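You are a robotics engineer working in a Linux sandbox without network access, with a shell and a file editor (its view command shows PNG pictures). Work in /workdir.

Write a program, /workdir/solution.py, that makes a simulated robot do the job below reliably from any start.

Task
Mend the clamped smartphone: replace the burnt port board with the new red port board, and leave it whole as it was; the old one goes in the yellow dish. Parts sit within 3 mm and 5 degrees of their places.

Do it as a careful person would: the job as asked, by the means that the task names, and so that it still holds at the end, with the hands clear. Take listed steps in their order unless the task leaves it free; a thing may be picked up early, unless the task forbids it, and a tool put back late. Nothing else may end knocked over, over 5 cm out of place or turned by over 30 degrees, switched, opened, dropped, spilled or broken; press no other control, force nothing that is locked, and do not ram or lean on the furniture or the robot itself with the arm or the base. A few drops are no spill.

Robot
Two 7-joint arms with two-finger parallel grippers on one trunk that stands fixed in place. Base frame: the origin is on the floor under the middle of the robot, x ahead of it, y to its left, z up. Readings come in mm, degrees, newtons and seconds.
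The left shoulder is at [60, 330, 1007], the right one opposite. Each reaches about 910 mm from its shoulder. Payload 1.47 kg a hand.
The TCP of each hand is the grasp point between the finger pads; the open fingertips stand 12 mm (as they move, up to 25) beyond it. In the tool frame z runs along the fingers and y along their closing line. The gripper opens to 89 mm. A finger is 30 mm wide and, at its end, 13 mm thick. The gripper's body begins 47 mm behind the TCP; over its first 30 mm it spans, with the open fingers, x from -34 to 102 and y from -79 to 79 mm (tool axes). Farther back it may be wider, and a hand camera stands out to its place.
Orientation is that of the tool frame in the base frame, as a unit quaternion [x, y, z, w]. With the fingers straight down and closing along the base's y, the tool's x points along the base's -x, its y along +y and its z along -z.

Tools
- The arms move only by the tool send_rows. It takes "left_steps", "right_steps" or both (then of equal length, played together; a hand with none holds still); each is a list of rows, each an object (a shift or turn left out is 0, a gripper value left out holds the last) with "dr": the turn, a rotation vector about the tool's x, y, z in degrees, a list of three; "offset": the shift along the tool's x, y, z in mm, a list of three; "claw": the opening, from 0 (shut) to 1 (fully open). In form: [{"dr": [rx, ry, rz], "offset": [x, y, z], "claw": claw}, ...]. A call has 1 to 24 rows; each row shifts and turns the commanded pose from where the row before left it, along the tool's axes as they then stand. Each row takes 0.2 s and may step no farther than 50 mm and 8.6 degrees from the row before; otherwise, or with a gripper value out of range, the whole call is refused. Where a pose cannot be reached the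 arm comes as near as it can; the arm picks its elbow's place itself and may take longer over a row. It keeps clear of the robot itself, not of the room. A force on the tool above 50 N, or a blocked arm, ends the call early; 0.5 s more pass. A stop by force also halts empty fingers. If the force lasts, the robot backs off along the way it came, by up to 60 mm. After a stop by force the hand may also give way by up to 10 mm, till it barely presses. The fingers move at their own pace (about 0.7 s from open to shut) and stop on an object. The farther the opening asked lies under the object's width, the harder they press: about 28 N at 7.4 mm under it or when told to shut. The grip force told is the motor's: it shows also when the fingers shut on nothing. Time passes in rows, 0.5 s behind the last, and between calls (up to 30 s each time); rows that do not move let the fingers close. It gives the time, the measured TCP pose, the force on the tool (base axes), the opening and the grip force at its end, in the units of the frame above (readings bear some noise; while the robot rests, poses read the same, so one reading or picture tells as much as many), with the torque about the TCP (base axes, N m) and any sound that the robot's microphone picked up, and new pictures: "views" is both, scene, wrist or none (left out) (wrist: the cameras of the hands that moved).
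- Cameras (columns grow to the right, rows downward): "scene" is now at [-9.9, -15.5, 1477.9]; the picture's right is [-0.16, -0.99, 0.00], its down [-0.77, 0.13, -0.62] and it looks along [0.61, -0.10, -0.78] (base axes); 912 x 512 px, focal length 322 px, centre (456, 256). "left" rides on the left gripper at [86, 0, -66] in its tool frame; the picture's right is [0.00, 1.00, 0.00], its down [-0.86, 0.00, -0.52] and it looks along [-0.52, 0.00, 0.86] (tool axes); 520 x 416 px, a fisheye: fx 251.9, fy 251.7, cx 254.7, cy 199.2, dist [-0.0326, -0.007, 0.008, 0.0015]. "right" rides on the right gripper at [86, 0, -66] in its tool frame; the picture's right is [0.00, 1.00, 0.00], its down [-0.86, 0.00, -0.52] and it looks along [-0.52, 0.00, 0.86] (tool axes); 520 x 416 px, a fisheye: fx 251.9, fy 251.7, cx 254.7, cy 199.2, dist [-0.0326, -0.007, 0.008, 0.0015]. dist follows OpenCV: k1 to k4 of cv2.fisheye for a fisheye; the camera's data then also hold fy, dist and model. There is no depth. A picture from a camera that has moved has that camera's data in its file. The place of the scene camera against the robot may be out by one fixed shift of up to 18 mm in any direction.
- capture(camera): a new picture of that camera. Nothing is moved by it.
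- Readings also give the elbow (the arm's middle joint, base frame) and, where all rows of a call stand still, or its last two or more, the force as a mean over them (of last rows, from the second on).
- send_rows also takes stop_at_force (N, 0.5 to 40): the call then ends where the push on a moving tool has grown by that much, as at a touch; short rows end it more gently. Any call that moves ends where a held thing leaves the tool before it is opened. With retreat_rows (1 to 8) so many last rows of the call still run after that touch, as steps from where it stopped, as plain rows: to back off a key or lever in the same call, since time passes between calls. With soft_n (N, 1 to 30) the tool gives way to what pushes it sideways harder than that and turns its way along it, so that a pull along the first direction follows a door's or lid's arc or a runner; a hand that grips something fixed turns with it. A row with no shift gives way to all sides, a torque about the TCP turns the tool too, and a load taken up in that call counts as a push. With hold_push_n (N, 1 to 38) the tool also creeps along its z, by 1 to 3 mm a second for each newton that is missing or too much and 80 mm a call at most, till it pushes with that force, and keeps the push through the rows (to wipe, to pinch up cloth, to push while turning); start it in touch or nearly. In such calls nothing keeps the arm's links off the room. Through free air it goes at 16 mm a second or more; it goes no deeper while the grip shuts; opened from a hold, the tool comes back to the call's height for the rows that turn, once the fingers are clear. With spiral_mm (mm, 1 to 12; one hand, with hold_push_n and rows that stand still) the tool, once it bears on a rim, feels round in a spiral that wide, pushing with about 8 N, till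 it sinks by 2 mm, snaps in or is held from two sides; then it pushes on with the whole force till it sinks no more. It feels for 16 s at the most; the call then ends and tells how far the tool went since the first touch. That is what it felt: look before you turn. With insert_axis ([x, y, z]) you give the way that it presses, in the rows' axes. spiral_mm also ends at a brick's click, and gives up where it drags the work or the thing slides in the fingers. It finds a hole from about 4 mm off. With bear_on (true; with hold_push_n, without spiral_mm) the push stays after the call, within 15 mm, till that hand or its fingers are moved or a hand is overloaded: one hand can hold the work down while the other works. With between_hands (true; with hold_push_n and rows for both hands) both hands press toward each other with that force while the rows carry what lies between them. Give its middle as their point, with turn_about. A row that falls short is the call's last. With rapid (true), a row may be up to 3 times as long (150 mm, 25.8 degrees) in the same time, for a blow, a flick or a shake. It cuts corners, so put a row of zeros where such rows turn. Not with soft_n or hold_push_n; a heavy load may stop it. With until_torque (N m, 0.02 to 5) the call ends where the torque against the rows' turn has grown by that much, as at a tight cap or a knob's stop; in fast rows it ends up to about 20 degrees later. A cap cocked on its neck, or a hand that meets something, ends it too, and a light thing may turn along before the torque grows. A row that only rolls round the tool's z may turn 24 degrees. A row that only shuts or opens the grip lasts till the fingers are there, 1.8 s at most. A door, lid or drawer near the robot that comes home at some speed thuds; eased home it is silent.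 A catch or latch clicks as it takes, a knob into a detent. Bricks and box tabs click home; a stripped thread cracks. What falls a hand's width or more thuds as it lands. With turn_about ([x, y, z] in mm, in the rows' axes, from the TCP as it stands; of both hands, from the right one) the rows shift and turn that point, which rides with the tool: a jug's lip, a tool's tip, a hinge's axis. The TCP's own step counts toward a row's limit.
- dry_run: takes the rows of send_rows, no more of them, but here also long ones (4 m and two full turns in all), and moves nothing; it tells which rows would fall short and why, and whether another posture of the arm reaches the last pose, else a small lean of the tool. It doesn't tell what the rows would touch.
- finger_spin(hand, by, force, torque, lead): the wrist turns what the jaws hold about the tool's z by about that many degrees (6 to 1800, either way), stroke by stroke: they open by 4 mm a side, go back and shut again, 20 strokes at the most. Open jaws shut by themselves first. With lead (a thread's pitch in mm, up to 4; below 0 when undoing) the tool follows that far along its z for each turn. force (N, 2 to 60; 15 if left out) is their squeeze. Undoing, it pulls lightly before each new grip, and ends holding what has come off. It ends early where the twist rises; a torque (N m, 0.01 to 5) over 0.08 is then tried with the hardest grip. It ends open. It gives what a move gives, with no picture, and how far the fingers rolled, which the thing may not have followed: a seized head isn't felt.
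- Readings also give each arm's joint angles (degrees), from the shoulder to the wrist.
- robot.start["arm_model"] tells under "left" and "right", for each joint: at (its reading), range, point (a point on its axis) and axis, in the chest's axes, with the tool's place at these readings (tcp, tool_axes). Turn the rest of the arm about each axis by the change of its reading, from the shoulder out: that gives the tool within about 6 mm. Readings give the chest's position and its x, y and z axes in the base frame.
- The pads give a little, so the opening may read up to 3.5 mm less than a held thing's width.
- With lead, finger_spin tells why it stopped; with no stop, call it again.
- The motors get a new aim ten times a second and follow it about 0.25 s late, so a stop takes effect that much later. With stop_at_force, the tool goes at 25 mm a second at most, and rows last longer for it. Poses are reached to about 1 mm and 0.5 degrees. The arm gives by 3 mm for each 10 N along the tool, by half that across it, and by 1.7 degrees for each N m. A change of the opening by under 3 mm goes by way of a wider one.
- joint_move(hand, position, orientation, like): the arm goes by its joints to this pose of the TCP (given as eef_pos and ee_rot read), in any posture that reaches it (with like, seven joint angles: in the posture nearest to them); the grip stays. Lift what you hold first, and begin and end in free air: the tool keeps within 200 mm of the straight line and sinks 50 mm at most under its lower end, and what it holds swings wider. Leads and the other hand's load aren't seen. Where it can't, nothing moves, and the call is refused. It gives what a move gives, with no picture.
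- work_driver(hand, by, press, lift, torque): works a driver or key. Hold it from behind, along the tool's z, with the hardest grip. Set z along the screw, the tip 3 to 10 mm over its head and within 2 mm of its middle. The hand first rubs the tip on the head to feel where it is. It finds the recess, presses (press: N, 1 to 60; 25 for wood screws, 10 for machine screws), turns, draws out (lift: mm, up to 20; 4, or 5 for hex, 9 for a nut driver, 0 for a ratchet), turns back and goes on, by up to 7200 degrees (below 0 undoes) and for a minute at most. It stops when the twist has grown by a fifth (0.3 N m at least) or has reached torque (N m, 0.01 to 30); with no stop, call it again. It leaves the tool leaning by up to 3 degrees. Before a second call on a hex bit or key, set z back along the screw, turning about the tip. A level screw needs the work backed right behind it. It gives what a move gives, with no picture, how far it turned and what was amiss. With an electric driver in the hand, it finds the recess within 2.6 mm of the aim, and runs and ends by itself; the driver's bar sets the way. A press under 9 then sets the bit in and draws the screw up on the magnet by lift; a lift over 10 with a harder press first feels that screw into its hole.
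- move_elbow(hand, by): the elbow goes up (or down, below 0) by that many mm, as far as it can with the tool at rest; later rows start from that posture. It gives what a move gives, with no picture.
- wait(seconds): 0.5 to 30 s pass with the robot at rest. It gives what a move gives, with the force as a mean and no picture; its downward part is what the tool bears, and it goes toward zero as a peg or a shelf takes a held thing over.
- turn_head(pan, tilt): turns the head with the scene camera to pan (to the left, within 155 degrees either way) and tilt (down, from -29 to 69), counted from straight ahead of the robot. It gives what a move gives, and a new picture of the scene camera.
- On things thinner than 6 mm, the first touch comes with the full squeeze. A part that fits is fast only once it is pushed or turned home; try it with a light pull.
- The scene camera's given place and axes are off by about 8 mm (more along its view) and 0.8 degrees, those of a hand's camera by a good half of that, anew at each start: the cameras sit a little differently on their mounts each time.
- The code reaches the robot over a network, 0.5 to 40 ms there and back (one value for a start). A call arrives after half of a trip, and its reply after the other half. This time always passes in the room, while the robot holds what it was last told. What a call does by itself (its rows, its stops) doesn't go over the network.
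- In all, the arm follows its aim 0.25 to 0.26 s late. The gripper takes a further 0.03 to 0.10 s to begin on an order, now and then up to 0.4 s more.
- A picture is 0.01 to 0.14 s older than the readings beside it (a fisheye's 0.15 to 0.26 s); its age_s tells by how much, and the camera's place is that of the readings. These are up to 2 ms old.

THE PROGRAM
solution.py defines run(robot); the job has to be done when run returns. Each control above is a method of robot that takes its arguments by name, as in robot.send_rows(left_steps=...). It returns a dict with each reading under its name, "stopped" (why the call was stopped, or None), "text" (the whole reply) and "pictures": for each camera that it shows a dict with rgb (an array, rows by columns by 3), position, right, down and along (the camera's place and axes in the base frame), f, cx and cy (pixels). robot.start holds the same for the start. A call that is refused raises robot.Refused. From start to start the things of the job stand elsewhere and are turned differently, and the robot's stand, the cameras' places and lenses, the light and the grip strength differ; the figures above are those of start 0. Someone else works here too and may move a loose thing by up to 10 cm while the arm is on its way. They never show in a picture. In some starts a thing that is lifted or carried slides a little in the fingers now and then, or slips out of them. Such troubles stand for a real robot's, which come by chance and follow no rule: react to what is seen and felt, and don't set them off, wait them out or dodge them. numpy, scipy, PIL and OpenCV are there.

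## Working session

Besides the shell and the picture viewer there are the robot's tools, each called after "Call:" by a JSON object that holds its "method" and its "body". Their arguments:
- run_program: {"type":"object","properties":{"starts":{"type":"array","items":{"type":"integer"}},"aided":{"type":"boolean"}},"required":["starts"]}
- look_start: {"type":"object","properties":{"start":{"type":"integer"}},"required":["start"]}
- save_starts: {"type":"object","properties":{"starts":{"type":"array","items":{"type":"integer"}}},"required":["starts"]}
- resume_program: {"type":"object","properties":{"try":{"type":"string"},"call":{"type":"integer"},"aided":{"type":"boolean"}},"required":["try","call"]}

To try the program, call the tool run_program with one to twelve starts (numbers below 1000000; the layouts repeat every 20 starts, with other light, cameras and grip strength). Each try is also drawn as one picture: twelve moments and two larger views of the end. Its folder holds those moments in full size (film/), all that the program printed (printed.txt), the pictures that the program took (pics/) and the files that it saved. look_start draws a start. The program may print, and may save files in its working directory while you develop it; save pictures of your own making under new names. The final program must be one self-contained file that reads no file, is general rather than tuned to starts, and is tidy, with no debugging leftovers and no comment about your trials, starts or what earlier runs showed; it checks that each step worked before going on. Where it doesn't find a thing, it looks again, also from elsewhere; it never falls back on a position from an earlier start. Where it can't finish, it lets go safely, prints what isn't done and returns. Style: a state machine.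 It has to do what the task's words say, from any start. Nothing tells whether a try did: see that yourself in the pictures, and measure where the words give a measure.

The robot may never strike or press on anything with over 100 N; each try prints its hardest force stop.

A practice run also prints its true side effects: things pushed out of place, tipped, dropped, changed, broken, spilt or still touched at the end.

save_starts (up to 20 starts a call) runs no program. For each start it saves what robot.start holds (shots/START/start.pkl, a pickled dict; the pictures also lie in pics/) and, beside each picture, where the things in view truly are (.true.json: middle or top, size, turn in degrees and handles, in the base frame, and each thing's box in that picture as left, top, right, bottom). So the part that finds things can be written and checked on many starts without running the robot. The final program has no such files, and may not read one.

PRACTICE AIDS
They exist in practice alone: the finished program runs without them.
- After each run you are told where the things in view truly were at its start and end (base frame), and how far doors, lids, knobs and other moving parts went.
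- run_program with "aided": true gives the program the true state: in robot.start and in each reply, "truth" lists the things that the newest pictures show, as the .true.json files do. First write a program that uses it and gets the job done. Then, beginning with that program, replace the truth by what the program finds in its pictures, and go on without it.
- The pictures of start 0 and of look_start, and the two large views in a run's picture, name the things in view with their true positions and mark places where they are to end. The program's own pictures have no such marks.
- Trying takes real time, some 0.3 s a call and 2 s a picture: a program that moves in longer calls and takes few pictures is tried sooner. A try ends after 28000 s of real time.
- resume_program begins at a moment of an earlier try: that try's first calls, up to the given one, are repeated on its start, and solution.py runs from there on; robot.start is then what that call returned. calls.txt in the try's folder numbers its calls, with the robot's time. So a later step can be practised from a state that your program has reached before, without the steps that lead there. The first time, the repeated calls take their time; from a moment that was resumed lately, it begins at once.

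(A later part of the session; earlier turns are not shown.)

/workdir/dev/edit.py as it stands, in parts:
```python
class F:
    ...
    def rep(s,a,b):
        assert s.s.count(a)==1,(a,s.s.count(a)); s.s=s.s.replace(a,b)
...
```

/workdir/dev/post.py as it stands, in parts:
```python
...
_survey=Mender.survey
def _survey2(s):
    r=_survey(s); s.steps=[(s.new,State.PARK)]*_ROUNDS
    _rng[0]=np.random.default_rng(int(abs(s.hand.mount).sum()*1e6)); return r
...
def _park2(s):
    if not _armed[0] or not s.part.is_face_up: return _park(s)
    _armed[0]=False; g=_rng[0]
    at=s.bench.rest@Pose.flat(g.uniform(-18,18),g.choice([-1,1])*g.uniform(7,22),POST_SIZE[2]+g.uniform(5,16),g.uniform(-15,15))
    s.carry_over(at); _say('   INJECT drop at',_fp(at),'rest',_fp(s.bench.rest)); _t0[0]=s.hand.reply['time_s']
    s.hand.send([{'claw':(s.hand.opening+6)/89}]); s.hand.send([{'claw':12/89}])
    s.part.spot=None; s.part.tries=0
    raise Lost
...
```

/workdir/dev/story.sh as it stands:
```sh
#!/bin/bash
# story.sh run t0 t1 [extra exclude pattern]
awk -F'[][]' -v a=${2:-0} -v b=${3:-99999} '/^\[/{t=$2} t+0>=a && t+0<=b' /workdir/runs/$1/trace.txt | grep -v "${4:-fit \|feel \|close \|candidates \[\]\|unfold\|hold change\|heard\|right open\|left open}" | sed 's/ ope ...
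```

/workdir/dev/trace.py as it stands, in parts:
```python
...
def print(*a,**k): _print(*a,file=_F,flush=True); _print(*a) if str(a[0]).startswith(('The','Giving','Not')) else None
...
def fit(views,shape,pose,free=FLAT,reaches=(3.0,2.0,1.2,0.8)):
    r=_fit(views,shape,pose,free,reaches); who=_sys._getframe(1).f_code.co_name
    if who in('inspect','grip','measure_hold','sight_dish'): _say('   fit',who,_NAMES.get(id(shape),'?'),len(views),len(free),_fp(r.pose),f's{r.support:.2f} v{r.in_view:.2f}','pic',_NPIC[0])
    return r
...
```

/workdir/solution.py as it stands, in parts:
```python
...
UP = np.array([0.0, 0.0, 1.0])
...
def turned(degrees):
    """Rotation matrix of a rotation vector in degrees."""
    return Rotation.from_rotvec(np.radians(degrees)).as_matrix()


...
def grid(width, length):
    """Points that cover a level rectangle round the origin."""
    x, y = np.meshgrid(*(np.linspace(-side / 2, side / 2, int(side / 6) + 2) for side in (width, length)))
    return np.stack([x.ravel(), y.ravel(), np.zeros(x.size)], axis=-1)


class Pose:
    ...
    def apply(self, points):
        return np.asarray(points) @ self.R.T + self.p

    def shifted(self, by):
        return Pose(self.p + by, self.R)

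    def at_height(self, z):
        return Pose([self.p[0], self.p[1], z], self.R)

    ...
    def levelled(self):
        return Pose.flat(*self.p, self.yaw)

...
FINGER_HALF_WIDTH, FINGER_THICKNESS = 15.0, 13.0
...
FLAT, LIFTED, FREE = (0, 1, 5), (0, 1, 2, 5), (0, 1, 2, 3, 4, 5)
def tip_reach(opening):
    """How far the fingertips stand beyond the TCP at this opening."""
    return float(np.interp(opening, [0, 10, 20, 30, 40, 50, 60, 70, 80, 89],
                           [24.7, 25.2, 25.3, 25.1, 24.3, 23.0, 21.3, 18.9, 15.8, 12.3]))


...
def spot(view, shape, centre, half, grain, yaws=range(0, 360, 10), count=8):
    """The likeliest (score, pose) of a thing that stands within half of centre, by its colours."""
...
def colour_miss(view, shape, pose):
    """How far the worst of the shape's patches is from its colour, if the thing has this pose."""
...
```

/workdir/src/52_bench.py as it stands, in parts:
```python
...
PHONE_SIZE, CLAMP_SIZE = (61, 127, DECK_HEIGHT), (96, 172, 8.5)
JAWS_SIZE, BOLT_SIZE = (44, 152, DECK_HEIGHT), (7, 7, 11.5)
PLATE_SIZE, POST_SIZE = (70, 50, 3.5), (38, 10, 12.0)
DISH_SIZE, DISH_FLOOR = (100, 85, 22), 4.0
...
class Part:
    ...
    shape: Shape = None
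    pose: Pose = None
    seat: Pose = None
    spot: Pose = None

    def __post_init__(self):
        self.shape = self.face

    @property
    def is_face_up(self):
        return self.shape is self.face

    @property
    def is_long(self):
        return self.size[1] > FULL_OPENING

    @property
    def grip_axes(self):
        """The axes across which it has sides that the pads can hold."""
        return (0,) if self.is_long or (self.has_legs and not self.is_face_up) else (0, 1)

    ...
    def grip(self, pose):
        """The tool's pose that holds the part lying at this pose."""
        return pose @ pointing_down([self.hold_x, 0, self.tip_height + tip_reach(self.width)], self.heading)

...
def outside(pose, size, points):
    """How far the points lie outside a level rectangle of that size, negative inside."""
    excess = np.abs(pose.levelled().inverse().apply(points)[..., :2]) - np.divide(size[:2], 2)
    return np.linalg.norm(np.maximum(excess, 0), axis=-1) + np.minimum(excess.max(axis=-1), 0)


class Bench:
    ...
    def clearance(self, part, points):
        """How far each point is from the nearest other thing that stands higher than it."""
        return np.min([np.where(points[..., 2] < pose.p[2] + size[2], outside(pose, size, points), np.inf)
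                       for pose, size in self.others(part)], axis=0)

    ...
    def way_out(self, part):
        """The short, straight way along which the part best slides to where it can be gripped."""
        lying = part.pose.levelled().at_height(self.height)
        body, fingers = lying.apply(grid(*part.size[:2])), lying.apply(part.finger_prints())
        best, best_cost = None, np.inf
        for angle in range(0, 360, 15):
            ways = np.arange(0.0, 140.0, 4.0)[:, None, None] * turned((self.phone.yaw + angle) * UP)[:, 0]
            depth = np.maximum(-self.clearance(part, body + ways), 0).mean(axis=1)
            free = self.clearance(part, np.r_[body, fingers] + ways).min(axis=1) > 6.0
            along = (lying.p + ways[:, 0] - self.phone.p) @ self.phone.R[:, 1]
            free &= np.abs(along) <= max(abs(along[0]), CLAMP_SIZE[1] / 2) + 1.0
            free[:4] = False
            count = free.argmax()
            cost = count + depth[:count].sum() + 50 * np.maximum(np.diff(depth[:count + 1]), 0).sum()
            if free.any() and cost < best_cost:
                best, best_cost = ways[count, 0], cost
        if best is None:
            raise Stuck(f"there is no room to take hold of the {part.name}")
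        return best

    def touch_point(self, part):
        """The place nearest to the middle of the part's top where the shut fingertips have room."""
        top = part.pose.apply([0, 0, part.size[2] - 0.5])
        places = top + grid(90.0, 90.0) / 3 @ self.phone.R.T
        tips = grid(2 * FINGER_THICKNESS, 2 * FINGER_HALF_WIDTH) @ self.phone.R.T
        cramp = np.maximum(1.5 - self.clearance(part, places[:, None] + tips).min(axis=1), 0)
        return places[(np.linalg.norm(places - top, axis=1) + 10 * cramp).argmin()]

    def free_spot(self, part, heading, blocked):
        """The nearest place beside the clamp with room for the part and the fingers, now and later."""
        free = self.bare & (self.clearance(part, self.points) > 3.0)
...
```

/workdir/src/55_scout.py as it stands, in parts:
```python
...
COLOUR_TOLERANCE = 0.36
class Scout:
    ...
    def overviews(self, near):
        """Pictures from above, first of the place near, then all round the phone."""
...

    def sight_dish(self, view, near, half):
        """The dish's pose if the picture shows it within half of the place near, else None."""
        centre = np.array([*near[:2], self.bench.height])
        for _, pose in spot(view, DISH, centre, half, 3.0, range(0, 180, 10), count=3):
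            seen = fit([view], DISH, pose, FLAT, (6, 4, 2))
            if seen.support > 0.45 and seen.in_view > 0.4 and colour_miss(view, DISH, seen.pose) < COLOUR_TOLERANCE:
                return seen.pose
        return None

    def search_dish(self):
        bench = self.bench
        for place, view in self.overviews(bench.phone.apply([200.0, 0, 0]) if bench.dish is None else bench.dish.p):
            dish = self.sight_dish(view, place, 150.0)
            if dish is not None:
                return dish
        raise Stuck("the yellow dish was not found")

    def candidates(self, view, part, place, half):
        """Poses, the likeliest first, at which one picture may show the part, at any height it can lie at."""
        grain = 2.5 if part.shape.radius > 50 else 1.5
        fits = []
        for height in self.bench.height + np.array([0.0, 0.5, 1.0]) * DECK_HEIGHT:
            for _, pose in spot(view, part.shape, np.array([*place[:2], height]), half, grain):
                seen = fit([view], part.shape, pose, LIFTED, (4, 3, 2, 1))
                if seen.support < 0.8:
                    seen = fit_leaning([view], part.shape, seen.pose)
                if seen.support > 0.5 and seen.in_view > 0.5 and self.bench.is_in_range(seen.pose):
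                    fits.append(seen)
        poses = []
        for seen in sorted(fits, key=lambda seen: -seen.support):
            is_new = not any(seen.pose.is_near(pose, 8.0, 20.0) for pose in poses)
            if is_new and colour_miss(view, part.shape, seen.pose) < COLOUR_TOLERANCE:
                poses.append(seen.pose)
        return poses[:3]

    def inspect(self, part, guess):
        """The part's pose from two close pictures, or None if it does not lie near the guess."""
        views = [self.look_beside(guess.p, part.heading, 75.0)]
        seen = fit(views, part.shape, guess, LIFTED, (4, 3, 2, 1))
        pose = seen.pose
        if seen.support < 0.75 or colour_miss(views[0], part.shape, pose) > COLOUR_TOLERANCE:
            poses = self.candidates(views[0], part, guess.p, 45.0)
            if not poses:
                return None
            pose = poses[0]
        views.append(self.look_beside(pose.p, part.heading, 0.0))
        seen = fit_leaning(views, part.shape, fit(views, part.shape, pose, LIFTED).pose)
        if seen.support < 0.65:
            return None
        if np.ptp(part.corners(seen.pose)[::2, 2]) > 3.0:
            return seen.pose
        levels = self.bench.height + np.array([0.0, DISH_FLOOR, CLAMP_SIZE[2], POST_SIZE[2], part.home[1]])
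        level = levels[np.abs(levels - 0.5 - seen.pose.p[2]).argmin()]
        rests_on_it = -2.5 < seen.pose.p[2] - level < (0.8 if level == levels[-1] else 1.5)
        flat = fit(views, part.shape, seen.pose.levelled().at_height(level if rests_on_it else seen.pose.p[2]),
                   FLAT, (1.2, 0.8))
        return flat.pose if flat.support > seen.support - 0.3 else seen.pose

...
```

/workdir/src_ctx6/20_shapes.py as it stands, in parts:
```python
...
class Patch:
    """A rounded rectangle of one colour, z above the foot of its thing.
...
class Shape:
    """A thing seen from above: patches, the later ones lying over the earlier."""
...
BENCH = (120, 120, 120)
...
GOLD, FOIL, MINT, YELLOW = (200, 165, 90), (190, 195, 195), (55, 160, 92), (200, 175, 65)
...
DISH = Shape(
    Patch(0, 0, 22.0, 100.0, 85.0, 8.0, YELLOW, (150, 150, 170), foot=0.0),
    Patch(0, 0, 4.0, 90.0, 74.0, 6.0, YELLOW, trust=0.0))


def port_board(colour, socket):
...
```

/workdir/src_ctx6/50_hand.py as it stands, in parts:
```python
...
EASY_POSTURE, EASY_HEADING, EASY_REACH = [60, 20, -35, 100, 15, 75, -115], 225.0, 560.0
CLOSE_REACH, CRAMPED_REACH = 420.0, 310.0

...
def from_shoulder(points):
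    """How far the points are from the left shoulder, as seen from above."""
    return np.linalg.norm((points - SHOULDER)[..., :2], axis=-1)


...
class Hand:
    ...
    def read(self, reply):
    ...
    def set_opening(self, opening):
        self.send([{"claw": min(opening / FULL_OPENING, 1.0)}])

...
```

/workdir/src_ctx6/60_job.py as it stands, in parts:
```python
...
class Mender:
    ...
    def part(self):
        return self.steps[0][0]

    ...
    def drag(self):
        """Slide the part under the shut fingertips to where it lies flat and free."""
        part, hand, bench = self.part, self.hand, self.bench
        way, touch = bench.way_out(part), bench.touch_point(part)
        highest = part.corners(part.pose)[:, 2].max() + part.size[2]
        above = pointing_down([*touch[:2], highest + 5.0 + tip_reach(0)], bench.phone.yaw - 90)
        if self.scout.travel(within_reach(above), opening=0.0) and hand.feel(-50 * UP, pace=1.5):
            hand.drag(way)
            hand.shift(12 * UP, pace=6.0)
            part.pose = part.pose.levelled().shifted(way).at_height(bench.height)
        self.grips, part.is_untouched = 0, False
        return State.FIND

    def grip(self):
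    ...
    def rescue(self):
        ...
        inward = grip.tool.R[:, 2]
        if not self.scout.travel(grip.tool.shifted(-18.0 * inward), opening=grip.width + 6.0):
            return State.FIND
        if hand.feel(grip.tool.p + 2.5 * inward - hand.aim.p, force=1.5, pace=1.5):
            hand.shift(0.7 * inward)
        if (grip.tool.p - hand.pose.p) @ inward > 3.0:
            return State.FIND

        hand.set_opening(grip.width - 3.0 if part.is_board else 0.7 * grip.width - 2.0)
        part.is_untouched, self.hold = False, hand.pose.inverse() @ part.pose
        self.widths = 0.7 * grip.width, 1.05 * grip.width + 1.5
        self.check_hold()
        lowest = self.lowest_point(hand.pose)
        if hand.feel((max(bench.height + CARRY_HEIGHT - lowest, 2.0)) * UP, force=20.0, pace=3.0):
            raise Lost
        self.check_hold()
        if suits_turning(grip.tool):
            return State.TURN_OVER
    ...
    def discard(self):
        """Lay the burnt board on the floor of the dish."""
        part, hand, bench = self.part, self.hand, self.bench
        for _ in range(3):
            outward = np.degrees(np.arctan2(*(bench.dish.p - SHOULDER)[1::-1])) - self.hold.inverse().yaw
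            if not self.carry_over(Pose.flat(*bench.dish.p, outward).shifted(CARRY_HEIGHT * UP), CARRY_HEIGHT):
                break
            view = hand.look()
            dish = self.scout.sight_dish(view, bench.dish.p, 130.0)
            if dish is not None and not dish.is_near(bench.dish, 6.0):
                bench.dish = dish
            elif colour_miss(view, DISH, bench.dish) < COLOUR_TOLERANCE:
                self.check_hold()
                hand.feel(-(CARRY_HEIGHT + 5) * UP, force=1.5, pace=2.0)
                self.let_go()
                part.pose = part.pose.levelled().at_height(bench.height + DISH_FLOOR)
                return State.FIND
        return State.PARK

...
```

```bash
cd /workdir && grep -h "ROUND\|INJECT" runs/046_start*/trace.txt | cut -c1-110; dev/story.sh 046_start3 0 330 'fit \|candidates \[\]\|unfold\|hold change\|heard\|ELBOW' | head -120
```

```text
[72]    INJECT drop at (112.6,28.9,24.4;-5.5) rest (114.2,41.2,0.0;-18.8)
[117] ROUND done tries 2 time 45
[137]    INJECT drop at (104.2,58.0,18.0;-12.4) rest (114.2,41.2,0.0;-18.8)
[182] ROUND done tries 2 time 45
[202]    INJECT drop at (127.7,57.4,24.4;-25.9) rest (114.2,41.2,0.0;-18.8)
[66]    INJECT drop at (104.0,7.1,17.1;21.7) rest (89.2,11.4,0.0;27.4)
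[108] ROUND done tries 2 time 42
[129]    INJECT drop at (83.7,27.2,23.0;28.7) rest (89.2,11.4,0.0;27.4)
[240] ROUND done tries 5 time 111
[260]    INJECT drop at (102.5,4.2,21.3;17.8) rest (89.2,11.4,0.0;27.4)
[496] ROUND done tries 12 time 236
[515]    INJECT drop at (96.5,2.4,18.1;17.0) rest (89.2,11.4,0.0;27.4)
[564] ROUND done tries 2 time 49
[585]    INJECT drop at (108.3,2.3,19.0;26.5) rest (89.2,11.4,0.0;27.4)
[630] ROUND done tries 2 time 45
[651]    INJECT drop at (74.3,21.6,21.1;38.1) rest (89.2,11.4,0.0;27.4)
[847] ROUND done tries 8 time 196
[868]    INJECT drop at (71.3,12.9,22.1;32.0) rest (89.2,11.4,0.0;27.4)
[932] ROUND done tries 2 time 65
[72]    INJECT drop at (119.1,-63.1,25.9;10.3) rest (120.9,-52.8,0.0;-0.6)
[114] ROUND done tries 2 time 42
[133]    INJECT drop at (110.0,-32.2,25.7;0.8) rest (120.9,-52.8,0.0;-0.6)
[398] ROUND done tries 12 time 265
[418]    INJECT drop at (120.5,-71.4,20.3;1.5) rest (120.9,-52.8,0.0;-0.6)
[769] ROUND done tries 16 time 351
[789]    INJECT drop at (105.9,-41.0,19.9;3.3) rest (120.9,-52.8,0.0;-0.6)
[864] ROUND done tries 3 time 76
[884]    INJECT drop at (103.3,-33.9,27.5;-5.0) rest (120.9,-52.8,0.0;-0.6)
[919] ROUND done tries 2 time 36
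[939]    INJECT drop at (138.5,-63.4,20.5;9.5) rest (120.9,-52.8,0.0;-0.6)
[981] ROUND done tries 2 time 42
[1001]    INJECT drop at (135.7,-39.2,22.4;9.7) rest (120.9,-52.8,0.0;-0.6)
[1087] ROUND done tries 4 time 86
[70]    INJECT drop at (110.4,0.7,27.3;25.7) rest (111.6,-18.9,0.0;28.1)
[79]    INJECT drop at (133.1,-40.3,19.8;9.1) rest (118.0,-51.0,0.0;9.0)
[123] ROUND done tries 2 time 44
[142]    INJECT drop at (130.6,-37.7,26.0;8.1) rest (118.0,-51.0,0.0;9.0)
[284] ROUND done tries 5 time 141
[303]    INJECT drop at (115.7,-69.7,20.8;10.1) rest (118.0,-51.0,0.0;9.0)
[470] ROUND done tries 8 time 167
[696] ROUND done tries 4 time 392
[717]    INJECT drop at (109.3,-36.8,25.9;21.3) rest (118.0,-51.0,0.0;9.0)
[751] ROUND done tries 2 time 35
[773]    INJECT drop at (122.2,-62.7,18.6;5.2) rest (118.0,-51.0,0.0;9.0)
[862] ROUND done tries 3 time 89
[883]    INJECT drop at (136.8,-62.1,27.3;15.3) rest (118.0,-51.0,0.0;9.0)
[1399] ROUND done tries 28 time 516
[68]    INJECT drop at (94.3,42.7,17.7;7.8) rest (94.3,25.3,0.0;17.9)
[301] ROUND done tries 11 time 232
[321]    INJECT drop at (100.1,49.5,18.5;15.4) rest (94.3,25.3,0.0;17.9)
[36] feel measure_phone 2.0 True tips [ 0.49 -14.94 25.04] part w 0.0
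calibrate [-4.4 1.65 6.46 -0.19 0.38 -0.58] [530.59 148.1 780.4 ] -44.95 0.92
[44] candidates ['(111.3,-18.6,12.2;28.0)', '(98.5,-23.8,9.1;11.9 t39.8)'] pic 9
[56] SURVEY shell -> FIND (0.0,0.0,22.6;0.0) 
[60] FIND red -> GRIP (111.6,-18.9,12.0;28.1) 
[67] feel lower_to_board 1.5 False tips [107.68 -21.59 10.48] part w 23.8
[68] TRUE red [111. -19. 15.] 29 10
[68] close 12.5 w 16.5 gf 12.8 tip -1.16 fz 0.7
[69] TRUE red [111. -20. 20.] 29 10
[69] GRIP red -> PARK (111.9,-18.9,12.0;28.0) 
[70] TRUE red [109. 1. 31.] 27 10
[70] INJECT drop at (110.4,0.7,27.3;25.7) rest (111.6,-18.9,0.0;28.1)
The red left the fingers.
[78] FIND red -> RESCUE (107.4,0.7,4.0;25.0) 
[78] plan merit 0.60 w 46.0 tips [106.73 2.02 3.5 ] head -65 lean 0
[86] feel rescue 1.5 True tips [107.81 2.74 4.41] part w 51.8
[88] close 42.999999999999886 w 39.9 gf 13.0 tip 1.49 fz 1.5
[89] STOP stopped in row 2 (left hand): the held thing left the tool f [ 1. -1. 3.] w 43.7
[89] feel rescue 20.0 True tips [107.37 2.1 4.78] part (106.6,0.3,2.8;25.0 t0.3) w 43.7
The red left the fingers.
[90] feel recover 2.0 True tips [107.27 2.23 5.23] part (106.5,0.4,3.3;25.0 t0.2) w 43.3
[98] FIND red -> RESCUE (108.1,0.8,4.0;25.2) 
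[98] plan merit 0.60 w 46.0 tips [107.49 2.19 3.5 ] head -65 lean 0
[106] feel rescue 1.5 True tips [107.68 2.77 4.51] part w 51.8
[108] close 43.0 w 44.2 gf 4.6 tip 0.65 fz 3.1
[109] STOP stopped in row 3 (left hand): the held thing left the tool f [-0.7 -0.9 0.1] w 43.3
[109] feel rescue 20.0 True tips [106.73 1.06 6.23] part (106.6,-1.1,5.7;25.2 t0.2) w 43.3
The red left the fingers.
[118] FIND red -> RESCUE (108.6,0.6,4.0;25.3) 
[118] plan merit 0.60 w 46.0 tips [107.96 1.96 3.5 ] head -65 lean 0
[126] feel rescue 1.5 True tips [107.82 4.32 4.46] part w 52.1
[128] TRUE red [110. -1. 7.] 22 0
[128] close 43.000000000000114 w 43.4 gf 1.7 tip 1.04 fz 4.4
[131] feel rescue 20.0 False tips [107.72 4.03 35.05] part (108.5,-0.1,34.1;25.3 t0.1) w 42.7
The red left the fingers.
[138] FIND red -> RESCUE (109.6,-1.1,4.0;21.4) 
[138] plan merit 0.60 w 46.0 tips [109.07 0.29 3.5 ] head -69 lean 0
[147] feel rescue 1.5 True tips [109.01 -0.44 4.44] part w 52.0
[149] close 43.00000000000006 w 43.7 gf 1.2 tip 1.08 fz 4.0
[150] STOP stopped in row 3 (left hand): the held thing left the tool f [-0.2 0.6 -0.6] w 43.0
[150] feel rescue 20.0 True tips [108.04 -0.11 5.99] part (108.1,-1.1,5.0;21.4 t0.3) w 43.0
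The red left the fingers.
[158] FIND red -> RESCUE (109.6,-1.4,4.0;21.5) 
[158] plan merit 0.60 w 46.0 tips [109.01 0.04 3.5 ] head -68 lean 0
[166] feel rescue 1.5 True tips [108.67 3.19 4.79] part w 51.7
[168] close 42.99999999999994 w 43.9 gf 2.8 tip 0.61 fz 2.9
[169] STOP stopped in row 4 (left hand): the held thing left the tool f [-0.6 0.3 -0.6] w 42.9
[169] feel rescue 20.0 True tips [107.68 4.04 6.88] part (109.1,-1.6,6.4;21.5 t0.1) w 42.9
The red left the fingers.
[178] FIND red -> DRAG (109.9,-1.2,4.0;21.2) 
[178] way [-11.39 42.5 0. ]
[184] feel drag 2.0 True tips [106.38 8.45 7.69] part w 0.1
[190] dragged tips [95.34 50.05 -0.81] f [-2.8 -1.8 4.8]
[191] DRAG red -> FIND (98.5,41.3,0.0;21.2) 
[196] candidates ['(109.6,0.3,4.8;21.8)', '(121.7,2.6,-5.6;31.9 t28.5)', '(98.0,-0.6,1.0;-13.8 t25.9)'] pic 27
[203] FIND red -> RESCUE (109.5,0.1,4.0;21.9) 
[203] plan merit 0.60 w 46.0 tips [108.9 1.49 3.5 ] head -68 lean 0
[211] feel rescue 1.5 True tips [109.31 1.15 4.69] part w 51.7
[213] TRUE board rest [114. -18. 6.] 29 0
[213] close 43.000000000000114 w 43.7 gf 3.4 tip 0.98 fz 3.5
[214] STOP stopped in row 3 (left hand): the held thing left the tool f [-0.1 -0.1 0.8] w 42.8
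[214] feel rescue 20.0 True tips [108.05 0.77 6.16] part (107.5,-0.6,5.3;21.9 t0.1) w 42.8
The red left the fingers.
[222] FIND red -> RESCUE (110.0,0.4,4.0;21.4) 
[222] plan merit 0.60 w 46.0 tips [109.49 1.84 3.5 ] head -69 lean 0
[230] feel rescue 1.5 True tips [109.53 3.66 4.39] part w 51.7
[232] close 43.00000000000006 w 44.4 gf 5.7 tip 0.57 fz 4.2
[233] STOP stopped in row 3 (left hand): the held thing left the tool f [ 0.3 0.2 -0.2] w 42.6
[233] feel rescue 20.0 True tips [108.71 2.9 6.14] part (109.2,-0.2,5.8;21.6 t0.1) w 42.6
The red left the fingers.
[242] FIND red -> RESCUE (110.2,0.1,4.0;21.2) 
[242] plan merit 0.60 w 46.0 tips [109.65 1.52 3.5 ] head -69 lean 0
[250] feel rescue 1.5 True tips [109.76 1.62 4.41] part w 51.8
[252] close 43.00000000000006 w 43.4 gf 1.7 tip 0.94 fz 4.2
[255] feel rescue 20.0 False tips [109.55 1.27 35.65] part (109.9,-0.1,34.8;21.2 t0.2) w 42.7
The red left the fingers.
[262] FIND red -> RESCUE (110.6,0.1,4.0;21.1) 
[262] plan merit 0.60 w 46.0 tips [110.03 1.52 3.5 ] head -69 lean 0
[271] feel rescue 1.5 True tips [107.53 6.31 4.41] part w 51.8
[273] close 43.00000000000006 w 43.7 gf 1.9 tip 0.98 fz 3.1
[275] feel rescue 20.0 False tips [107.6 6.67 34.85] part (110.2,0.3,34.0;21.1 t0.1) w 42.7
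The red left the fingers.
[282] FIND red -> RESCUE (110.3,0.0,4.0;21.2) 
[282] plan merit 0.60 w 46.0 tips [109.71 1.43 3.5 ] head -69 lean 0
[291] feel rescue 1.5 True tips [108.84 4.7 4.45] part w 51.5
[293] close 43.00000000000006 w 45.2 gf 6.2 tip 0.48 fz 2.8
[294] STOP stopped in row 4 (left hand): the held thing left the tool f [ 0.4 -0.7 -0.2] w 42.5
[294] feel rescue 20.0 True tips [107.02 4.73 5.63] part (108.4,-1.0,5.5;21.2 t0.4) w 42.5
The red left the fingers.
[304] FIND red -> DRAG (108.9,0.0,4.0;21.3) 
[304] way [-20. 34.64 0. ]
[311] feel drag 2.0 True tips [105.84 7.4 7.9 ] part w 0.0
[316] TRUE red [107. 2. 7.] 23 0
[316] dragged tips [86.21 41.64 -0.7 ] f [ 0.4 -1.1 2.5]
[316] DRAG red -> FIND (88.9,34.7,0.0;21.3) 
[321] candidates ['(107.5,1.7,4.8;22.7)', '(124.4,-1.8,-6.7;23.5 t62.1)', '(114.9,18.0,40.0;38.0 t39.4)'] pic 39
[327] FIND red -> RESCUE (107.4,1.6,4.0;22.8) 
[327] plan merit 0.60 w 46.0 tips [107.6 1.13 3.5 ] head -67 lean 0
```

```bash
cd /workdir && cat > dev/rescues.py <<'EOF'
import sys,glob,re
for run in sys.argv[1:]:
  for f in sorted(glob.glob(f'/workdir/runs/{run}_start*/trace.txt')):
    L=open(f).read().splitlines(); print(f.split('/')[3])
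    cur=None
    def flush(out):
        global cur
        if cur: print('  ',' | '.join(cur),'=>',out)
        cur=None
    for l in L:
        s=re.sub(r'\s+',' ',l)
        m=re.search(r'FIND red port board -> (RESCUE|DRAG|GRIP) (\(.*?\))',s)
        if m: flush('?'); cur=[s.split()[0]+m[1][0]+m[2]]; continue
        if cur is None: continue
        m=re.search(r'plan merit (\S+) w (\S+).*lean (\d+)',s)
        if m: cur.append(f'm{m[1]} w{m[2]} l{m[3]}')
        m=re.search(r'close (\S+) w (\S+) gf (\S+) tip (\S+) fz (\S+)',s)
        if m: cur.append(f'c{float(m[1]):.1f} w{m[2]} g{m[3]} tip{m[4]}')
        if 'left the fingers' in s: flush('LOST')
        m=re.search(r'(RESCUE|DRAG|GRIP) red port board -> (\w+)',s)
        if m: flush(m[2])
EOF
python3 dev/rescues.py 046 | grep -v "G(.*tip.*=> PARK" | cut -c1-120 | head -150
```

```text
046_start1
   [86]R(112.5,29.3,8.7;-20.0 t27.8) | m0.85 w46.0 l0 | c43.0 w45.8 g6.6 tip-4.1 => PARK
   [151]R(100.0,59.4,8.2;5.7 t24.5) | m0.86 w46.0 l0 | c43.0 w45.8 g7.1 tip-3.63 => PARK
   [212]R(130.4,57.4,4.0;-22.6) | m0.00 w46.0 l2 => DRAG
   [251]R(132.3,60.4,4.0;-20.0) | m0.00 w46.0 l2 => DRAG
   [280]R(133.6,61.6,4.8;-19.7 t31.5) | m0.20 w46.4 l4 => DRAG
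   [314]R(143.9,75.9,0.0;-17.8) | m0.00 w46.0 l6 => DRAG
   [339]R(148.8,81.2,0.0;-17.6) | m0.00 w46.0 l7 => DRAG
   [364]G(152.1,84.8,0.0;-18.0) => FIND
   [388]G(151.9,84.9,0.0;-17.9) => FIND
   [412]R(152.4,85.6,0.0;-17.9) | m0.00 w45.9 l9 => DRAG
   [444]G(154.7,88.3,0.0;-17.8) => FIND
   [468]G(155.0,88.6,0.0;-17.9) => FIND
   [492]R(155.1,88.7,0.0;-17.9) | m0.00 w45.9 l9 => DRAG
   [517]G(157.5,91.3,0.0;-18.2) => FIND
   [541]G(157.5,91.4,0.0;-18.2) => FIND
   [566]R(157.7,91.5,0.0;-18.3) | m0.00 w45.9 l10 => DRAG
   [590]G(160.6,94.5,0.0;-19.8) => FIND
   [614]G(160.9,95.3,0.0;-20.0) => FIND
   [638]R(161.7,96.5,0.0;-19.7) | m0.00 w45.9 l11 => DRAG
   [664]G(164.2,99.5,0.0;-16.0) => FIND
   [688]G(164.8,100.6,0.0;-14.0) => FIND
   [713]R(164.9,100.8,0.0;-12.8) | m0.00 w45.7 l13 => DRAG
   [740]G(165.8,102.6,0.0;-10.0) => FIND
   [762]G(165.6,102.7,0.0;-10.1) => FIND
   [785]R(165.7,102.5,0.0;-10.2) | m0.00 w45.6 l13 => DRAG
   [821]G(172.4,102.9,0.0;-9.0) => FIND
   [845]G(172.3,102.8,0.0;-9.0) => FIND
   [866]R(172.3,102.7,0.0;-9.0) | m0.00 w45.5 l15 => DRAG
   [893]G(178.7,103.4,0.0;-7.9) => FIND
   [915]G(178.6,103.5,0.0;-8.1) => FIND
   [939]R(178.6,103.3,0.0;-8.1) | m0.00 w45.3 l16 => DRAG
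   [962]G(191.6,104.8,0.0;-6.0) => FIND
046_start11
   [80]R(101.8,8.4,9.5;27.5 t35.2) | m0.73 w46.0 l0 | c43.0 w46.0 g7.2 tip-5.12 => PARK
   [138]R(81.5,27.7,4.0;25.3) | m0.00 w46.0 l0 => DRAG
   [166]R(79.6,33.3,3.4;25.1 t35.6) | m0.18 w46.0 l5 => DRAG
   [191]R(80.6,59.5,0.0;28.1) | m0.00 w46.0 l0 => DRAG
   [272]R(108.8,-6.0,8.5;6.1) | m0.85 w17.0 l0 | c14.0 w14.2 g2.3 tip-3.34 => LOST
   [289]R(106.2,-7.8,4.0;6.1) | m0.58 w46.0 l0 | c43.0 w44.4 g2.9 tip0.67 => LOST
   [312]R(105.7,-6.5,4.0;4.0) | m0.63 w17.0 l0 | c14.0 w14.0 g3.4 tip1.06 => LOST
   [329]R(104.4,-6.7,4.0;3.7) | m0.57 w17.0 l0 | c14.0 w13.6 g2.8 tip1.26 => LOST
   [346]R(104.3,-7.0,4.0;3.8) | m0.57 w17.0 l0 | c14.0 w14.7 g2.2 tip1.25 => LOST
   [364]D(103.7,-7.5,4.0;3.9) => FIND
   [390]R(110.0,-19.9,2.7;8.2 t18.8) | m0.39 w46.0 l19 | c43.0 w43.9 g2.9 tip2.66 => LOST
   [413]R(111.1,-20.7,3.2;10.2 t16.6) | m0.61 w46.0 l8 | c43.0 w43.4 g0.1 tip1.1 => LOST
   [432]R(111.8,-23.3,0.0;14.2) | m0.41 w46.0 l0 | c43.0 w44.3 g2.9 tip-0.04 => LOST
   [452]R(112.4,-23.3,0.0;14.1) | m0.41 w46.0 l0 => DRAG
   [529]R(94.4,1.4,9.0;22.5 t32.7) | m0.86 w46.0 l1 | c43.0 w46.1 g6.7 tip-4.23 => PARK
   [598]R(107.0,5.2,8.6;26.5 t29.2) | m0.82 w46.0 l0 | c43.0 w46.2 g8.7 tip-4.54 => PARK
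   [669]R(73.9,20.4,4.0;41.7) | m0.00 w46.0 l0 => DRAG
   [696]R(73.9,23.8,4.0;37.4) | m0.00 w46.0 l0 => DRAG
   [722]R(77.4,28.0,4.0;35.1) | m0.00 w46.0 l0 => DRAG
   [747]R(78.1,30.2,4.0;32.9) | m0.00 w46.0 l0 => DRAG
   [774]R(80.5,37.5,3.8;29.5 t15.5) | m0.00 w46.0 l3 => DRAG
   [802]R(80.7,54.8,0.0;23.3) | m0.00 w46.0 l0 => DRAG
   [882]R(73.9,26.3,7.8;76.9 t17.9) | m0.73 w17.0 l5 | c14.0 w17.3 g6.5 tip-4.15 => PARK
046_start2
   [84]R(121.9,-64.0,8.7;-0.2 t27.5) | m0.85 w46.0 l0 | c43.0 w46.0 g10.5 tip-3.98 => PARK
   [142]R(111.0,-31.8,4.0;9.8) | m0.60 w46.0 l0 | c43.0 w44.0 g1.7 tip0.92 => LOST
   [170]R(110.4,-35.4,4.0;6.9) | m0.60 w46.0 l0 | c43.0 w43.3 g1.5 tip0.83 => LOST
   [191]R(110.7,-35.3,4.0;6.6) | m0.60 w46.0 l0 | c43.0 w44.4 g2.5 tip0.58 => LOST
   [211]R(111.5,-35.6,4.0;6.4) | m0.60 w46.0 l0 | c43.0 w43.4 g0.7 tip1.15 => LOST
   [230]R(112.7,-35.5,4.0;5.9) | m0.60 w46.0 l0 | c43.0 w44.4 g3.1 tip0.68 => LOST
   [252]D(110.5,-36.3,4.0;5.7) => FIND
   [276]R(109.4,-30.9,4.0;4.3) | m0.60 w46.0 l0 | c43.0 w44.3 g3.5 tip1.06 => LOST
   [296]R(107.7,-30.7,4.0;4.3) | m0.60 w46.0 l0 | c43.0 w44.0 g3.4 tip0.82 => LOST
   [317]R(107.1,-30.9,4.0;4.7) | m0.60 w46.0 l0 | c43.0 w45.0 g4.2 tip0.56 => LOST
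   [338]R(107.0,-29.0,4.4;6.3 t23.5) | m0.63 w46.0 l12 | c43.0 w43.8 g2.5 tip3.11 => LOST
   [366]R(104.9,-28.0,3.8;6.9 t19.5) | m0.63 w46.0 l1 | c43.0 w45.9 g10.6 tip-3.67 => PARK
   [428]R(122.0,-72.0,4.0;4.3) | m0.60 w46.0 l0 | c43.0 w42.0 g2.8 tip1.46 => LOST
   [449]R(121.3,-72.1,4.0;3.9) | m0.60 w46.0 l0 | c43.0 w44.2 g2.4 tip1.05 => LOST
   [469]R(120.7,-72.5,4.0;3.4) | m0.60 w46.0 l0 | c43.0 w44.3 g4.4 tip0.56 => LOST
   [490]R(120.5,-72.7,4.0;3.3) | m0.60 w46.0 l0 | c43.0 w43.6 g1.7 tip0.97 => LOST
   [511]R(120.7,-72.6,4.0;3.2) | m0.60 w46.0 l0 | c43.0 w42.5 g2.3 tip1.23 => LOST
   [532]D(121.3,-72.8,4.0;2.3) => FIND
   [559]R(123.5,-71.3,4.0;2.3) | m0.60 w46.0 l0 | c43.0 w43.5 g2.0 tip1.16 => LOST
   [581]R(123.4,-71.5,4.0;1.3) | m0.60 w46.0 l0 | c43.0 w42.1 g2.6 tip1.18 => LOST
   [603]R(121.7,-70.8,4.0;0.5) | m0.60 w46.0 l0 | c43.0 w44.1 g1.7 tip0.84 => LOST
   [624]R(121.9,-69.8,4.0;0.4) | m0.60 w46.0 l0 | c43.0 w46.1 g1.1 tip0.6 => LOST
   [644]R(121.5,-69.6,4.0;0.0) | m0.60 w46.0 l0 | c43.0 w44.0 g1.8 tip0.83 => LOST
   [665]D(121.3,-69.2,4.0;0.1) => FIND
   [698]R(126.9,-69.9,4.0;0.5) | m0.59 w46.0 l0 | c43.0 w43.6 g1.1 tip1.17 => LOST
   [717]R(127.2,-69.9,4.0;-0.4) | m0.59 w46.0 l0 | c43.0 w43.8 g2.3 tip1.1 => LOST
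   [738]R(127.3,-69.3,4.0;-1.3) | m0.59 w46.0 l0 | c43.0 w43.0 g3.6 tip0.9 => PARK
   [803]R(110.0,-40.2,8.8;18.6 t26.3) | m0.86 w46.0 l0 | c43.0 w47.0 g10.9 tip-3.95 => PARK
   [892]R(102.1,-38.8,4.0;11.8) | m0.63 w17.0 l0 | c14.0 w16.1 g7.8 tip0.54 => PARK
   [952]R(138.3,-64.5,8.4;4.5 t29.7) | m0.81 w46.0 l0 | c43.0 w46.0 g10.8 tip-4.42 => PARK
   [1014]R(134.6,-29.3,4.0;22.3) | m0.72 w17.0 l0 | c14.0 w13.9 g1.2 tip0.77 => LOST
   [1031]R(132.6,-28.3,4.0;21.0) | m0.72 w17.0 l0 | c14.0 w13.6 g0.0 tip0.57 => LOST
   [1047]R(132.6,-26.7,4.1;19.9 t13.0) | m0.61 w46.0 l5 | c43.0 w45.7 g7.9 tip-0.65 => PARK
046_start3
   [78]R(107.4,0.7,4.0;25.0) | m0.60 w46.0 l0 | c43.0 w39.9 g13.0 tip1.49 => LOST
   [98]R(108.1,0.8,4.0;25.2) | m0.60 w46.0 l0 | c43.0 w44.2 g4.6 tip0.65 => LOST
   [118]R(108.6,0.6,4.0;25.3) | m0.60 w46.0 l0 | c43.0 w43.4 g1.7 tip1.04 => LOST
   [138]R(109.6,-1.1,4.0;21.4) | m0.60 w46.0 l0 | c43.0 w43.7 g1.2 tip1.08 => LOST
   [158]R(109.6,-1.4,4.0;21.5) | m0.60 w46.0 l0 | c43.0 w43.9 g2.8 tip0.61 => LOST
   [178]D(109.9,-1.2,4.0;21.2) => FIND
   [203]R(109.5,0.1,4.0;21.9) | m0.60 w46.0 l0 | c43.0 w43.7 g3.4 tip0.98 => LOST
   [222]R(110.0,0.4,4.0;21.4) | m0.60 w46.0 l0 | c43.0 w44.4 g5.7 tip0.57 => LOST
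   [242]R(110.2,0.1,4.0;21.2) | m0.60 w46.0 l0 | c43.0 w43.4 g1.7 tip0.94 => LOST
   [262]R(110.6,0.1,4.0;21.1) | m0.60 w46.0 l0 | c43.0 w43.7 g1.9 tip0.98 => LOST
   [282]R(110.3,0.0,4.0;21.2) | m0.60 w46.0 l0 | c43.0 w45.2 g6.2 tip0.48 => LOST
   [304]D(108.9,0.0,4.0;21.3) => FIND
   [327]R(107.4,1.6,4.0;22.8) | m0.60 w46.0 l0 | c43.0 w57.9 g0.3 tip0.34 => LOST
   [350]R(102.4,-1.9,4.0;24.0) | m0.60 w46.0 l0 | c43.0 w44.7 g3.1 tip0.91 => LOST
   [370]R(102.1,-2.2,4.0;24.2) | m0.60 w46.0 l0 | c43.0 w43.5 g1.8 tip1.05 => LOST
   [390]R(101.1,-2.6,4.0;24.4) | m0.60 w46.0 l0 | c43.0 w44.2 g2.4 tip0.45 => LOST
   [410]R(101.5,-2.6,4.0;24.3) | m0.60 w46.0 l0 | c43.0 w43.9 g1.2 tip1.01 => LOST
   [430]D(102.2,-1.7,5.4;24.6 t2.6) => FIND
   [455]R(102.0,-0.2,5.5;25.7 t1.3) | m0.88 w46.0 l0 | c43.0 w44.3 g2.3 tip-0.51 => LOST
   [475]R(102.9,-0.3,5.4;27.3 t1.4) | m0.87 w46.0 l0 | c43.0 w43.3 g1.5 tip-0.37 => LOST
   [494]R(103.7,-0.9,4.0;27.8) | m0.60 w46.0 l0 | c43.0 w43.9 g1.8 tip0.71 => LOST
   [513]R(104.2,-0.5,4.0;27.8) | m0.60 w46.0 l0 | c43.0 w44.0 g1.7 tip0.72 => LOST
   [533]R(104.1,-0.5,4.0;27.8) | m0.60 w46.0 l0 | c43.0 w42.8 g0.4 tip0.96 => LOST
   [552]D(105.4,-0.6,5.4;27.5 t2.0) => FIND
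   [582]R(104.5,0.7,5.2;28.1 t0.9) | m0.88 w46.0 l0 | c43.0 w43.0 g1.6 tip-0.35 => LOST
   [601]R(104.6,-0.3,4.0;27.4) | m0.60 w46.0 l0 | c43.0 w44.2 g2.3 tip0.65 => LOST
   [621]R(105.3,-0.9,4.0;26.6) | m0.60 w46.0 l0 | c43.0 w44.4 g3.0 tip0.57 => LOST
   [639]R(105.7,-1.1,4.0;27.1) | m0.60 w46.0 l0 | c43.0 w44.1 g2.8 tip0.63 => LOST
   [658]R(104.5,-2.0,4.0;27.0) | m0.60 w46.0 l0 | c43.0 w44.0 g2.3 tip0.72 => LOST
   [677]D(105.5,-3.8,4.0;25.6) => FIND
046_start4
   [92]R(135.0,-37.2,8.7;1.5 t26.5) | m0.82 w46.0 l0 | c43.0 w46.0 g8.2 tip-3.87 => PARK
   [156]R(126.1,-36.9,8.9;67.3 t20.1) | m0.76 w16.9 l0 => FIND
   [179]R(125.9,-36.8,9.0;67.1 t19.4) | m0.80 w17.3 l19 => FIND
   [202]R(125.5,-36.9,8.7;67.1 t18.9) | m0.79 w17.0 l0 => FIND
   [224]R(125.4,-37.0,8.8;66.8 t19.5) | m0.81 w17.0 l19 | c14.0 w16.5 g7.9 tip3.01 => PARK
   [312]R(114.3,-69.9,4.0;13.9) | m0.59 w46.0 l0 | c43.0 w43.1 g1.7 tip1.01 => LOST
   [333]R(113.2,-69.5,4.0;13.9) | m0.58 w46.0 l0 | c43.0 w43.6 g1.8 tip0.97 => LOST
   [354]R(112.5,-69.4,4.0;13.7) | m0.58 w46.0 l0 | c43.0 w43.5 g1.4 tip0.86 => LOST
   [374]R(111.9,-69.0,4.0;13.3) | m0.58 w46.0 l0 | c43.0 w43.6 g1.5 tip1.27 => LOST
   [395]R(111.8,-69.3,4.0;13.8) | m0.58 w46.0 l0 | c43.0 w43.4 g1.3 tip1.05 => LOST
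   [416]D(111.1,-69.7,4.0;13.3) => FIND
   [442]R(171.1,-70.4,3.8;6.0 t10.9) | m0.92 w17.0 l4 | c14.0 w17.1 g10.6 tip-0.15 => PARK
   [586]R(-102.5,-61.1,0.0;146.0) | m0.99 w17.0 l0 | c14.0 w17.5 g10.1 tip-0.37 => TURN_OVER
   [724]R(106.9,-37.4,4.0;27.1) | m0.60 w46.0 l0 | c43.0 w43.5 g2.4 tip0.76 => PARK
   [785]R(121.8,-66.2,8.7;10.8 t27.2) | m0.86 w46.0 l0 | c43.0 w46.4 g10.7 tip-3.87 => PARK
   [895]R(142.2,-59.8,9.6;11.2 t33.6) | m0.81 w46.0 l0 => FIND
   [916]R(141.6,-59.8,8.7;11.2 t32.6) | m0.82 w46.0 l1 => FIND
   [935]R(142.0,-60.1,9.5;11.0 t32.0) | m0.82 w46.0 l0 => FIND
   [956]R(141.5,-61.7,9.0;11.0 t28.5) | m0.83 w46.0 l0 => FIND
   [984]R(141.1,-62.1,8.6;11.0 t27.1) | m0.83 w46.0 l1 => FIND
   [1004]D(141.0,-62.7,8.8;10.9 t26.7) => FIND
   [1029]R(157.1,-66.8,4.0;11.5) | m0.90 w17.0 l0 => FIND
   [1042]R(157.4,-67.0,4.0;11.3) | m0.90 w17.0 l0 => FIND
   [1053]R(157.3,-67.0,4.0;11.3) | m0.90 w17.0 l0 => FIND
   [1066]R(157.3,-67.1,4.0;11.2) | m0.90 w17.0 l0 => FIND
   [1079]R(158.3,-67.0,6.4;11.3 t1.2) | m0.99 w17.0 l1 => FIND
   [1091]D(157.3,-67.0,4.0;11.3) => FIND
```

```bash
cd /workdir && rm -rf src_ctx7 && cp -r src src_ctx7 && cat dev/edit.py dev/env.py && cat > /tmp/e1.py <<'EOF'
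exec(open('dev/edit.py').read())
with F('src/20_shapes.py') as rep:
    rep('''    Patch(0, 0, 4.0, 90.0, 74.0, 6.0, YELLOW, trust=0.0))
''','''    Patch(0, 0, 4.0, 90.0, 74.0, 6.0, YELLOW, trust=0.0))
REST = Shape(Patch(0, 0, 5.0, 70.0, 50.0, 4.0, FOIL, BENCH, foot=0.0))
''')
with F('src/52_bench.py') as rep:
    rep('(70, 50, 3.5)','(70, 50, 5.0)')
    rep('''    @property
    def wall(self):
        """How high its sides reach."""
        return 1.0 if self.is_board and self.is_face_up else self.size[2] - 0.5
''','''    @property
    def wall(self):
        """How high its sides reach, or on a board the sides of what is soldered to it."""
        return self.size[2] - 0.5
''')
    rep('''            free &= np.abs(along) <= max(abs(along[0]), CLAMP_SIZE[1] / 2) + 1.0
            free[:4] = False
            count = free.argmax()
            cost = count + depth[:count].sum() + 50 * np.maximum(np.diff(depth[:count + 1]), 0).sum()
''','''            free &= np.abs(along) <= max(abs(along[0]) + 1.0, 110.0)
            free[:4] = False
            count = free.argmax()
            cost = count + depth[:count].sum() + 50 * np.maximum(np.diff(depth[:count + 1]), 0).sum()
            cost += max(from_shoulder(lying.p + ways[count, 0]) - UPRIGHT_REACH, 0)
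''')
    rep('''    def touch_point(self, part):
        """The place nearest to the middle of the part's top where the shut fingertips have room."""
        top = part.pose.apply([0, 0, part.size[2] - 0.5])
        places = top + grid(90.0, 90.0) / 3 @ self.phone.R.T
        tips = grid(2 * FINGER_THICKNESS, 2 * FINGER_HALF_WIDTH) @ self.phone.R.T
        cramp = np.maximum(1.5 - self.clearance(part, places[:, None] + tips).min(axis=1), 0)
        return places[(np.linalg.norm(places - top, axis=1) + 10 * cramp).argmin()]
''','''    def touch_point(self, part):
        """The place nearest to the middle of the part's top where the shut fingertips have room, and their heading."""
        top = part.pose.apply([0, 0, part.wall])
        places = top + grid(90.0, 90.0) / 3 @ self.phone.R.T
        headings = self.phone.yaw - 90 + np.array(sorted(range(-45, 45, 9), key=abs))
        tips = np.array([grid(2 * FINGER_HALF_WIDTH, 2 * FINGER_THICKNESS) @ turned(-yaw * UP) for yaw in headings])
        cramp = np.maximum(1.5 - self.clearance(part, places[:, None] + tips[:, None]).min(axis=2), 0)
        turn, place = np.unravel_index((np.linalg.norm(places - top, axis=1) + 10 * cramp).argmin(), cramp.shape)
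        return places[place], headings[turn]
''')
with F('src/50_hand.py') as rep:
    rep('CLOSE_REACH, CRAMPED_REACH = 420.0, 310.0','UPRIGHT_REACH, CLOSE_REACH, CRAMPED_REACH = 695.0, 420.0, 310.0')
with F('src/55_scout.py') as rep:
    rep('''    def sight_dish(self, view, near, half):
        """The dish's pose if the picture shows it within half of the place near, else None."""
        centre = np.array([*near[:2], self.bench.height])
        for _, pose in spot(view, DISH, centre, half, 3.0, range(0, 180, 10), count=3):
            seen = fit([view], DISH, pose, FLAT, (6, 4, 2))
            if seen.support > 0.45 and seen.in_view > 0.4 and colour_miss(view, DISH, seen.pose) < COLOUR_TOLERANCE:
''','''    def sight(self, view, shape, near, half):
        """The pose of the dish or the rest if the picture shows it within half of the place near, else None."""
        centre = np.array([*near[:2], self.bench.height])
        for _, pose in spot(view, shape, centre, half, 3.0, range(0, 180, 10), count=3):
            seen = fit([view], shape, pose, FLAT, (6, 4, 2))
            if seen.support > 0.45 and seen.in_view > 0.4 and colour_miss(view, shape, seen.pose) < COLOUR_TOLERANCE:
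''')
    rep('''self.sight_dish(view, place, 150.0)''','''self.sight(view, DISH, place, 150.0)''')
    rep('''    def candidates(self''','''    def check_rest(self):
        """The rest is loose: see where it stands now."""
        bench = self.bench
        _, view = next(self.overviews(bench.rest.p))
        bench.rest = self.sight(view, REST, bench.rest.p, 50.0) or bench.rest

    def candidates(self''')
    rep('''np.array([0.0, DISH_FLOOR, CLAMP_SIZE[2], POST_SIZE[2], part.home[1]])''','''np.array([0.0, DISH_FLOOR, PLATE_SIZE[2], CLAMP_SIZE[2], POST_SIZE[2], part.home[1]])''')
with F('src/60_job.py') as rep:
    rep('self.scout.sight_dish(view, bench.dish.p, 130.0)','self.scout.sight(view, DISH, bench.dish.p, 130.0)')
    rep('''        way, touch = bench.way_out(part), bench.touch_point(part)
''','''        way, (touch, heading) = bench.way_out(part), bench.touch_point(part)
''')
    rep('''highest + 5.0 + tip_reach(0)], bench.phone.yaw - 90)''','''highest + 5.0 + tip_reach(0)], heading)''')
    rep('''            part.pose = part.pose.levelled().shifted(way).at_height(bench.height)
''','''            part.pose = part.pose.levelled().shifted(way).at_height(bench.height)
        if bench.rest is not None and outside(bench.rest, PLATE_SIZE, touch) < 40.0:
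            self.scout.check_rest()
''')
    rep('''        hand.set_opening(grip.width - 3.0 if part.is_board else 0.7 * grip.width - 2.0)
''','''        for opening in grip.width - np.array([3.0, 7.0, 11.0]) if part.is_board else [0.7 * grip.width - 2.0]:
            hand.set_opening(opening)
            if hand.opening > opening + 2.0:
                break
''')
with F('dev/trace.py') as rep:
    rep("'sight_dish'","'sight'")
with F('dev/post.py') as rep:
    rep("r=_survey(s); s.steps","r=_survey(s); s.bench.dish=s.scout.search_dish(); s.steps")
    rep("    _armed[0]=False; g=_rng[0]\n","    _armed[0]=False; g=_rng[0]; s.bench.rest=s.bench.rest\n")
EOF
python3 /tmp/e1.py && dev/mk.sh dev/trace.py dev/post.py && python3 -c "import ast;ast.parse(open('solution.py').read())" && python3 -m pyflakes solution.py | head
```

```text
class F:
    def __init__(s,p): s.p='/workdir/'+p; s.s=open(s.p).read()
    def __enter__(s): return s.rep
    def rep(s,a,b):
        assert s.s.count(a)==1,(a,s.s.count(a)); s.s=s.s.replace(a,b)
    def __exit__(s,t,*a):
        if t is None: open(s.p,'w').write(s.s)
import glob,pickle,json,sys,os
_src=''.join(open(f).read() for f in sorted(glob.glob('/workdir/src/[1-4]*.py')))
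exec(compile(_src,'src','exec'))
U=np.array([.70711,.70711,0]); V=np.array([.70711,-.70711,0])
np.set_printoptions(precision=2,suppress=True,linewidth=200)
def save(name,ims,cols=None):
    cols=cols or len(ims); h=max(i.shape[0] for i in ims); w=max(i.shape[1] for i in ims)
    W=np.zeros((h*((len(ims)+cols-1)//cols),w*cols,3),np.uint8)
    for k,i in enumerate(ims): W[(k//cols)*h:(k//cols)*h+i.shape[0],(k%cols)*w:(k%cols)*w+i.shape[1]]=np.clip(i,0,255)
    cv2.imwrite('/workdir/pics/'+name+'.png',W[...,::-1])
def overlay(view,shape,pose,size=460,pad=12,text=None):
    e=find_edges(view,shape,pose,0.8)
    px=view.project(pose.apply(shape.points)); lo=px.min(0)-pad; hi=px.max(0)+pad
    s=size/max(hi-lo); M=np.array([[s,0,-lo[0]*s],[0,s,-lo[1]*s]])
    im=cv2.warpAffine(view.data['rgb'],M,tuple(int(v) for v in (hi-lo)*s),flags=cv2.INTER_CUBIC)
    for q in px: cv2.circle(im,tuple(int(v*16) for v in (q-lo)*s),16,(0,120,255),-1,cv2.LINE_AA,4)
    m=e.misses(pose)
    for q,k in zip(e.pixels,m): cv2.circle(im,tuple(int(v*16) for v in (q-lo)*s),20,(0,255,0) if abs(k)<.7 else (255,0,255),-1,cv2.LINE_AA,4)
    if text: cv2.putText(im,text,(3,14),0,0.45,(255,255,0),1)
    return im
def fp(p): 
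    r=np.degrees(Rotation.from_matrix(p.levelled().R.T@p.R).as_rotvec())
    return f'{p.p} yaw {p.yaw:.2f}'+(f' tilt {r[:2]}' if p.tilt>0.01 else '')
python3.13: No module named pyflakes
```

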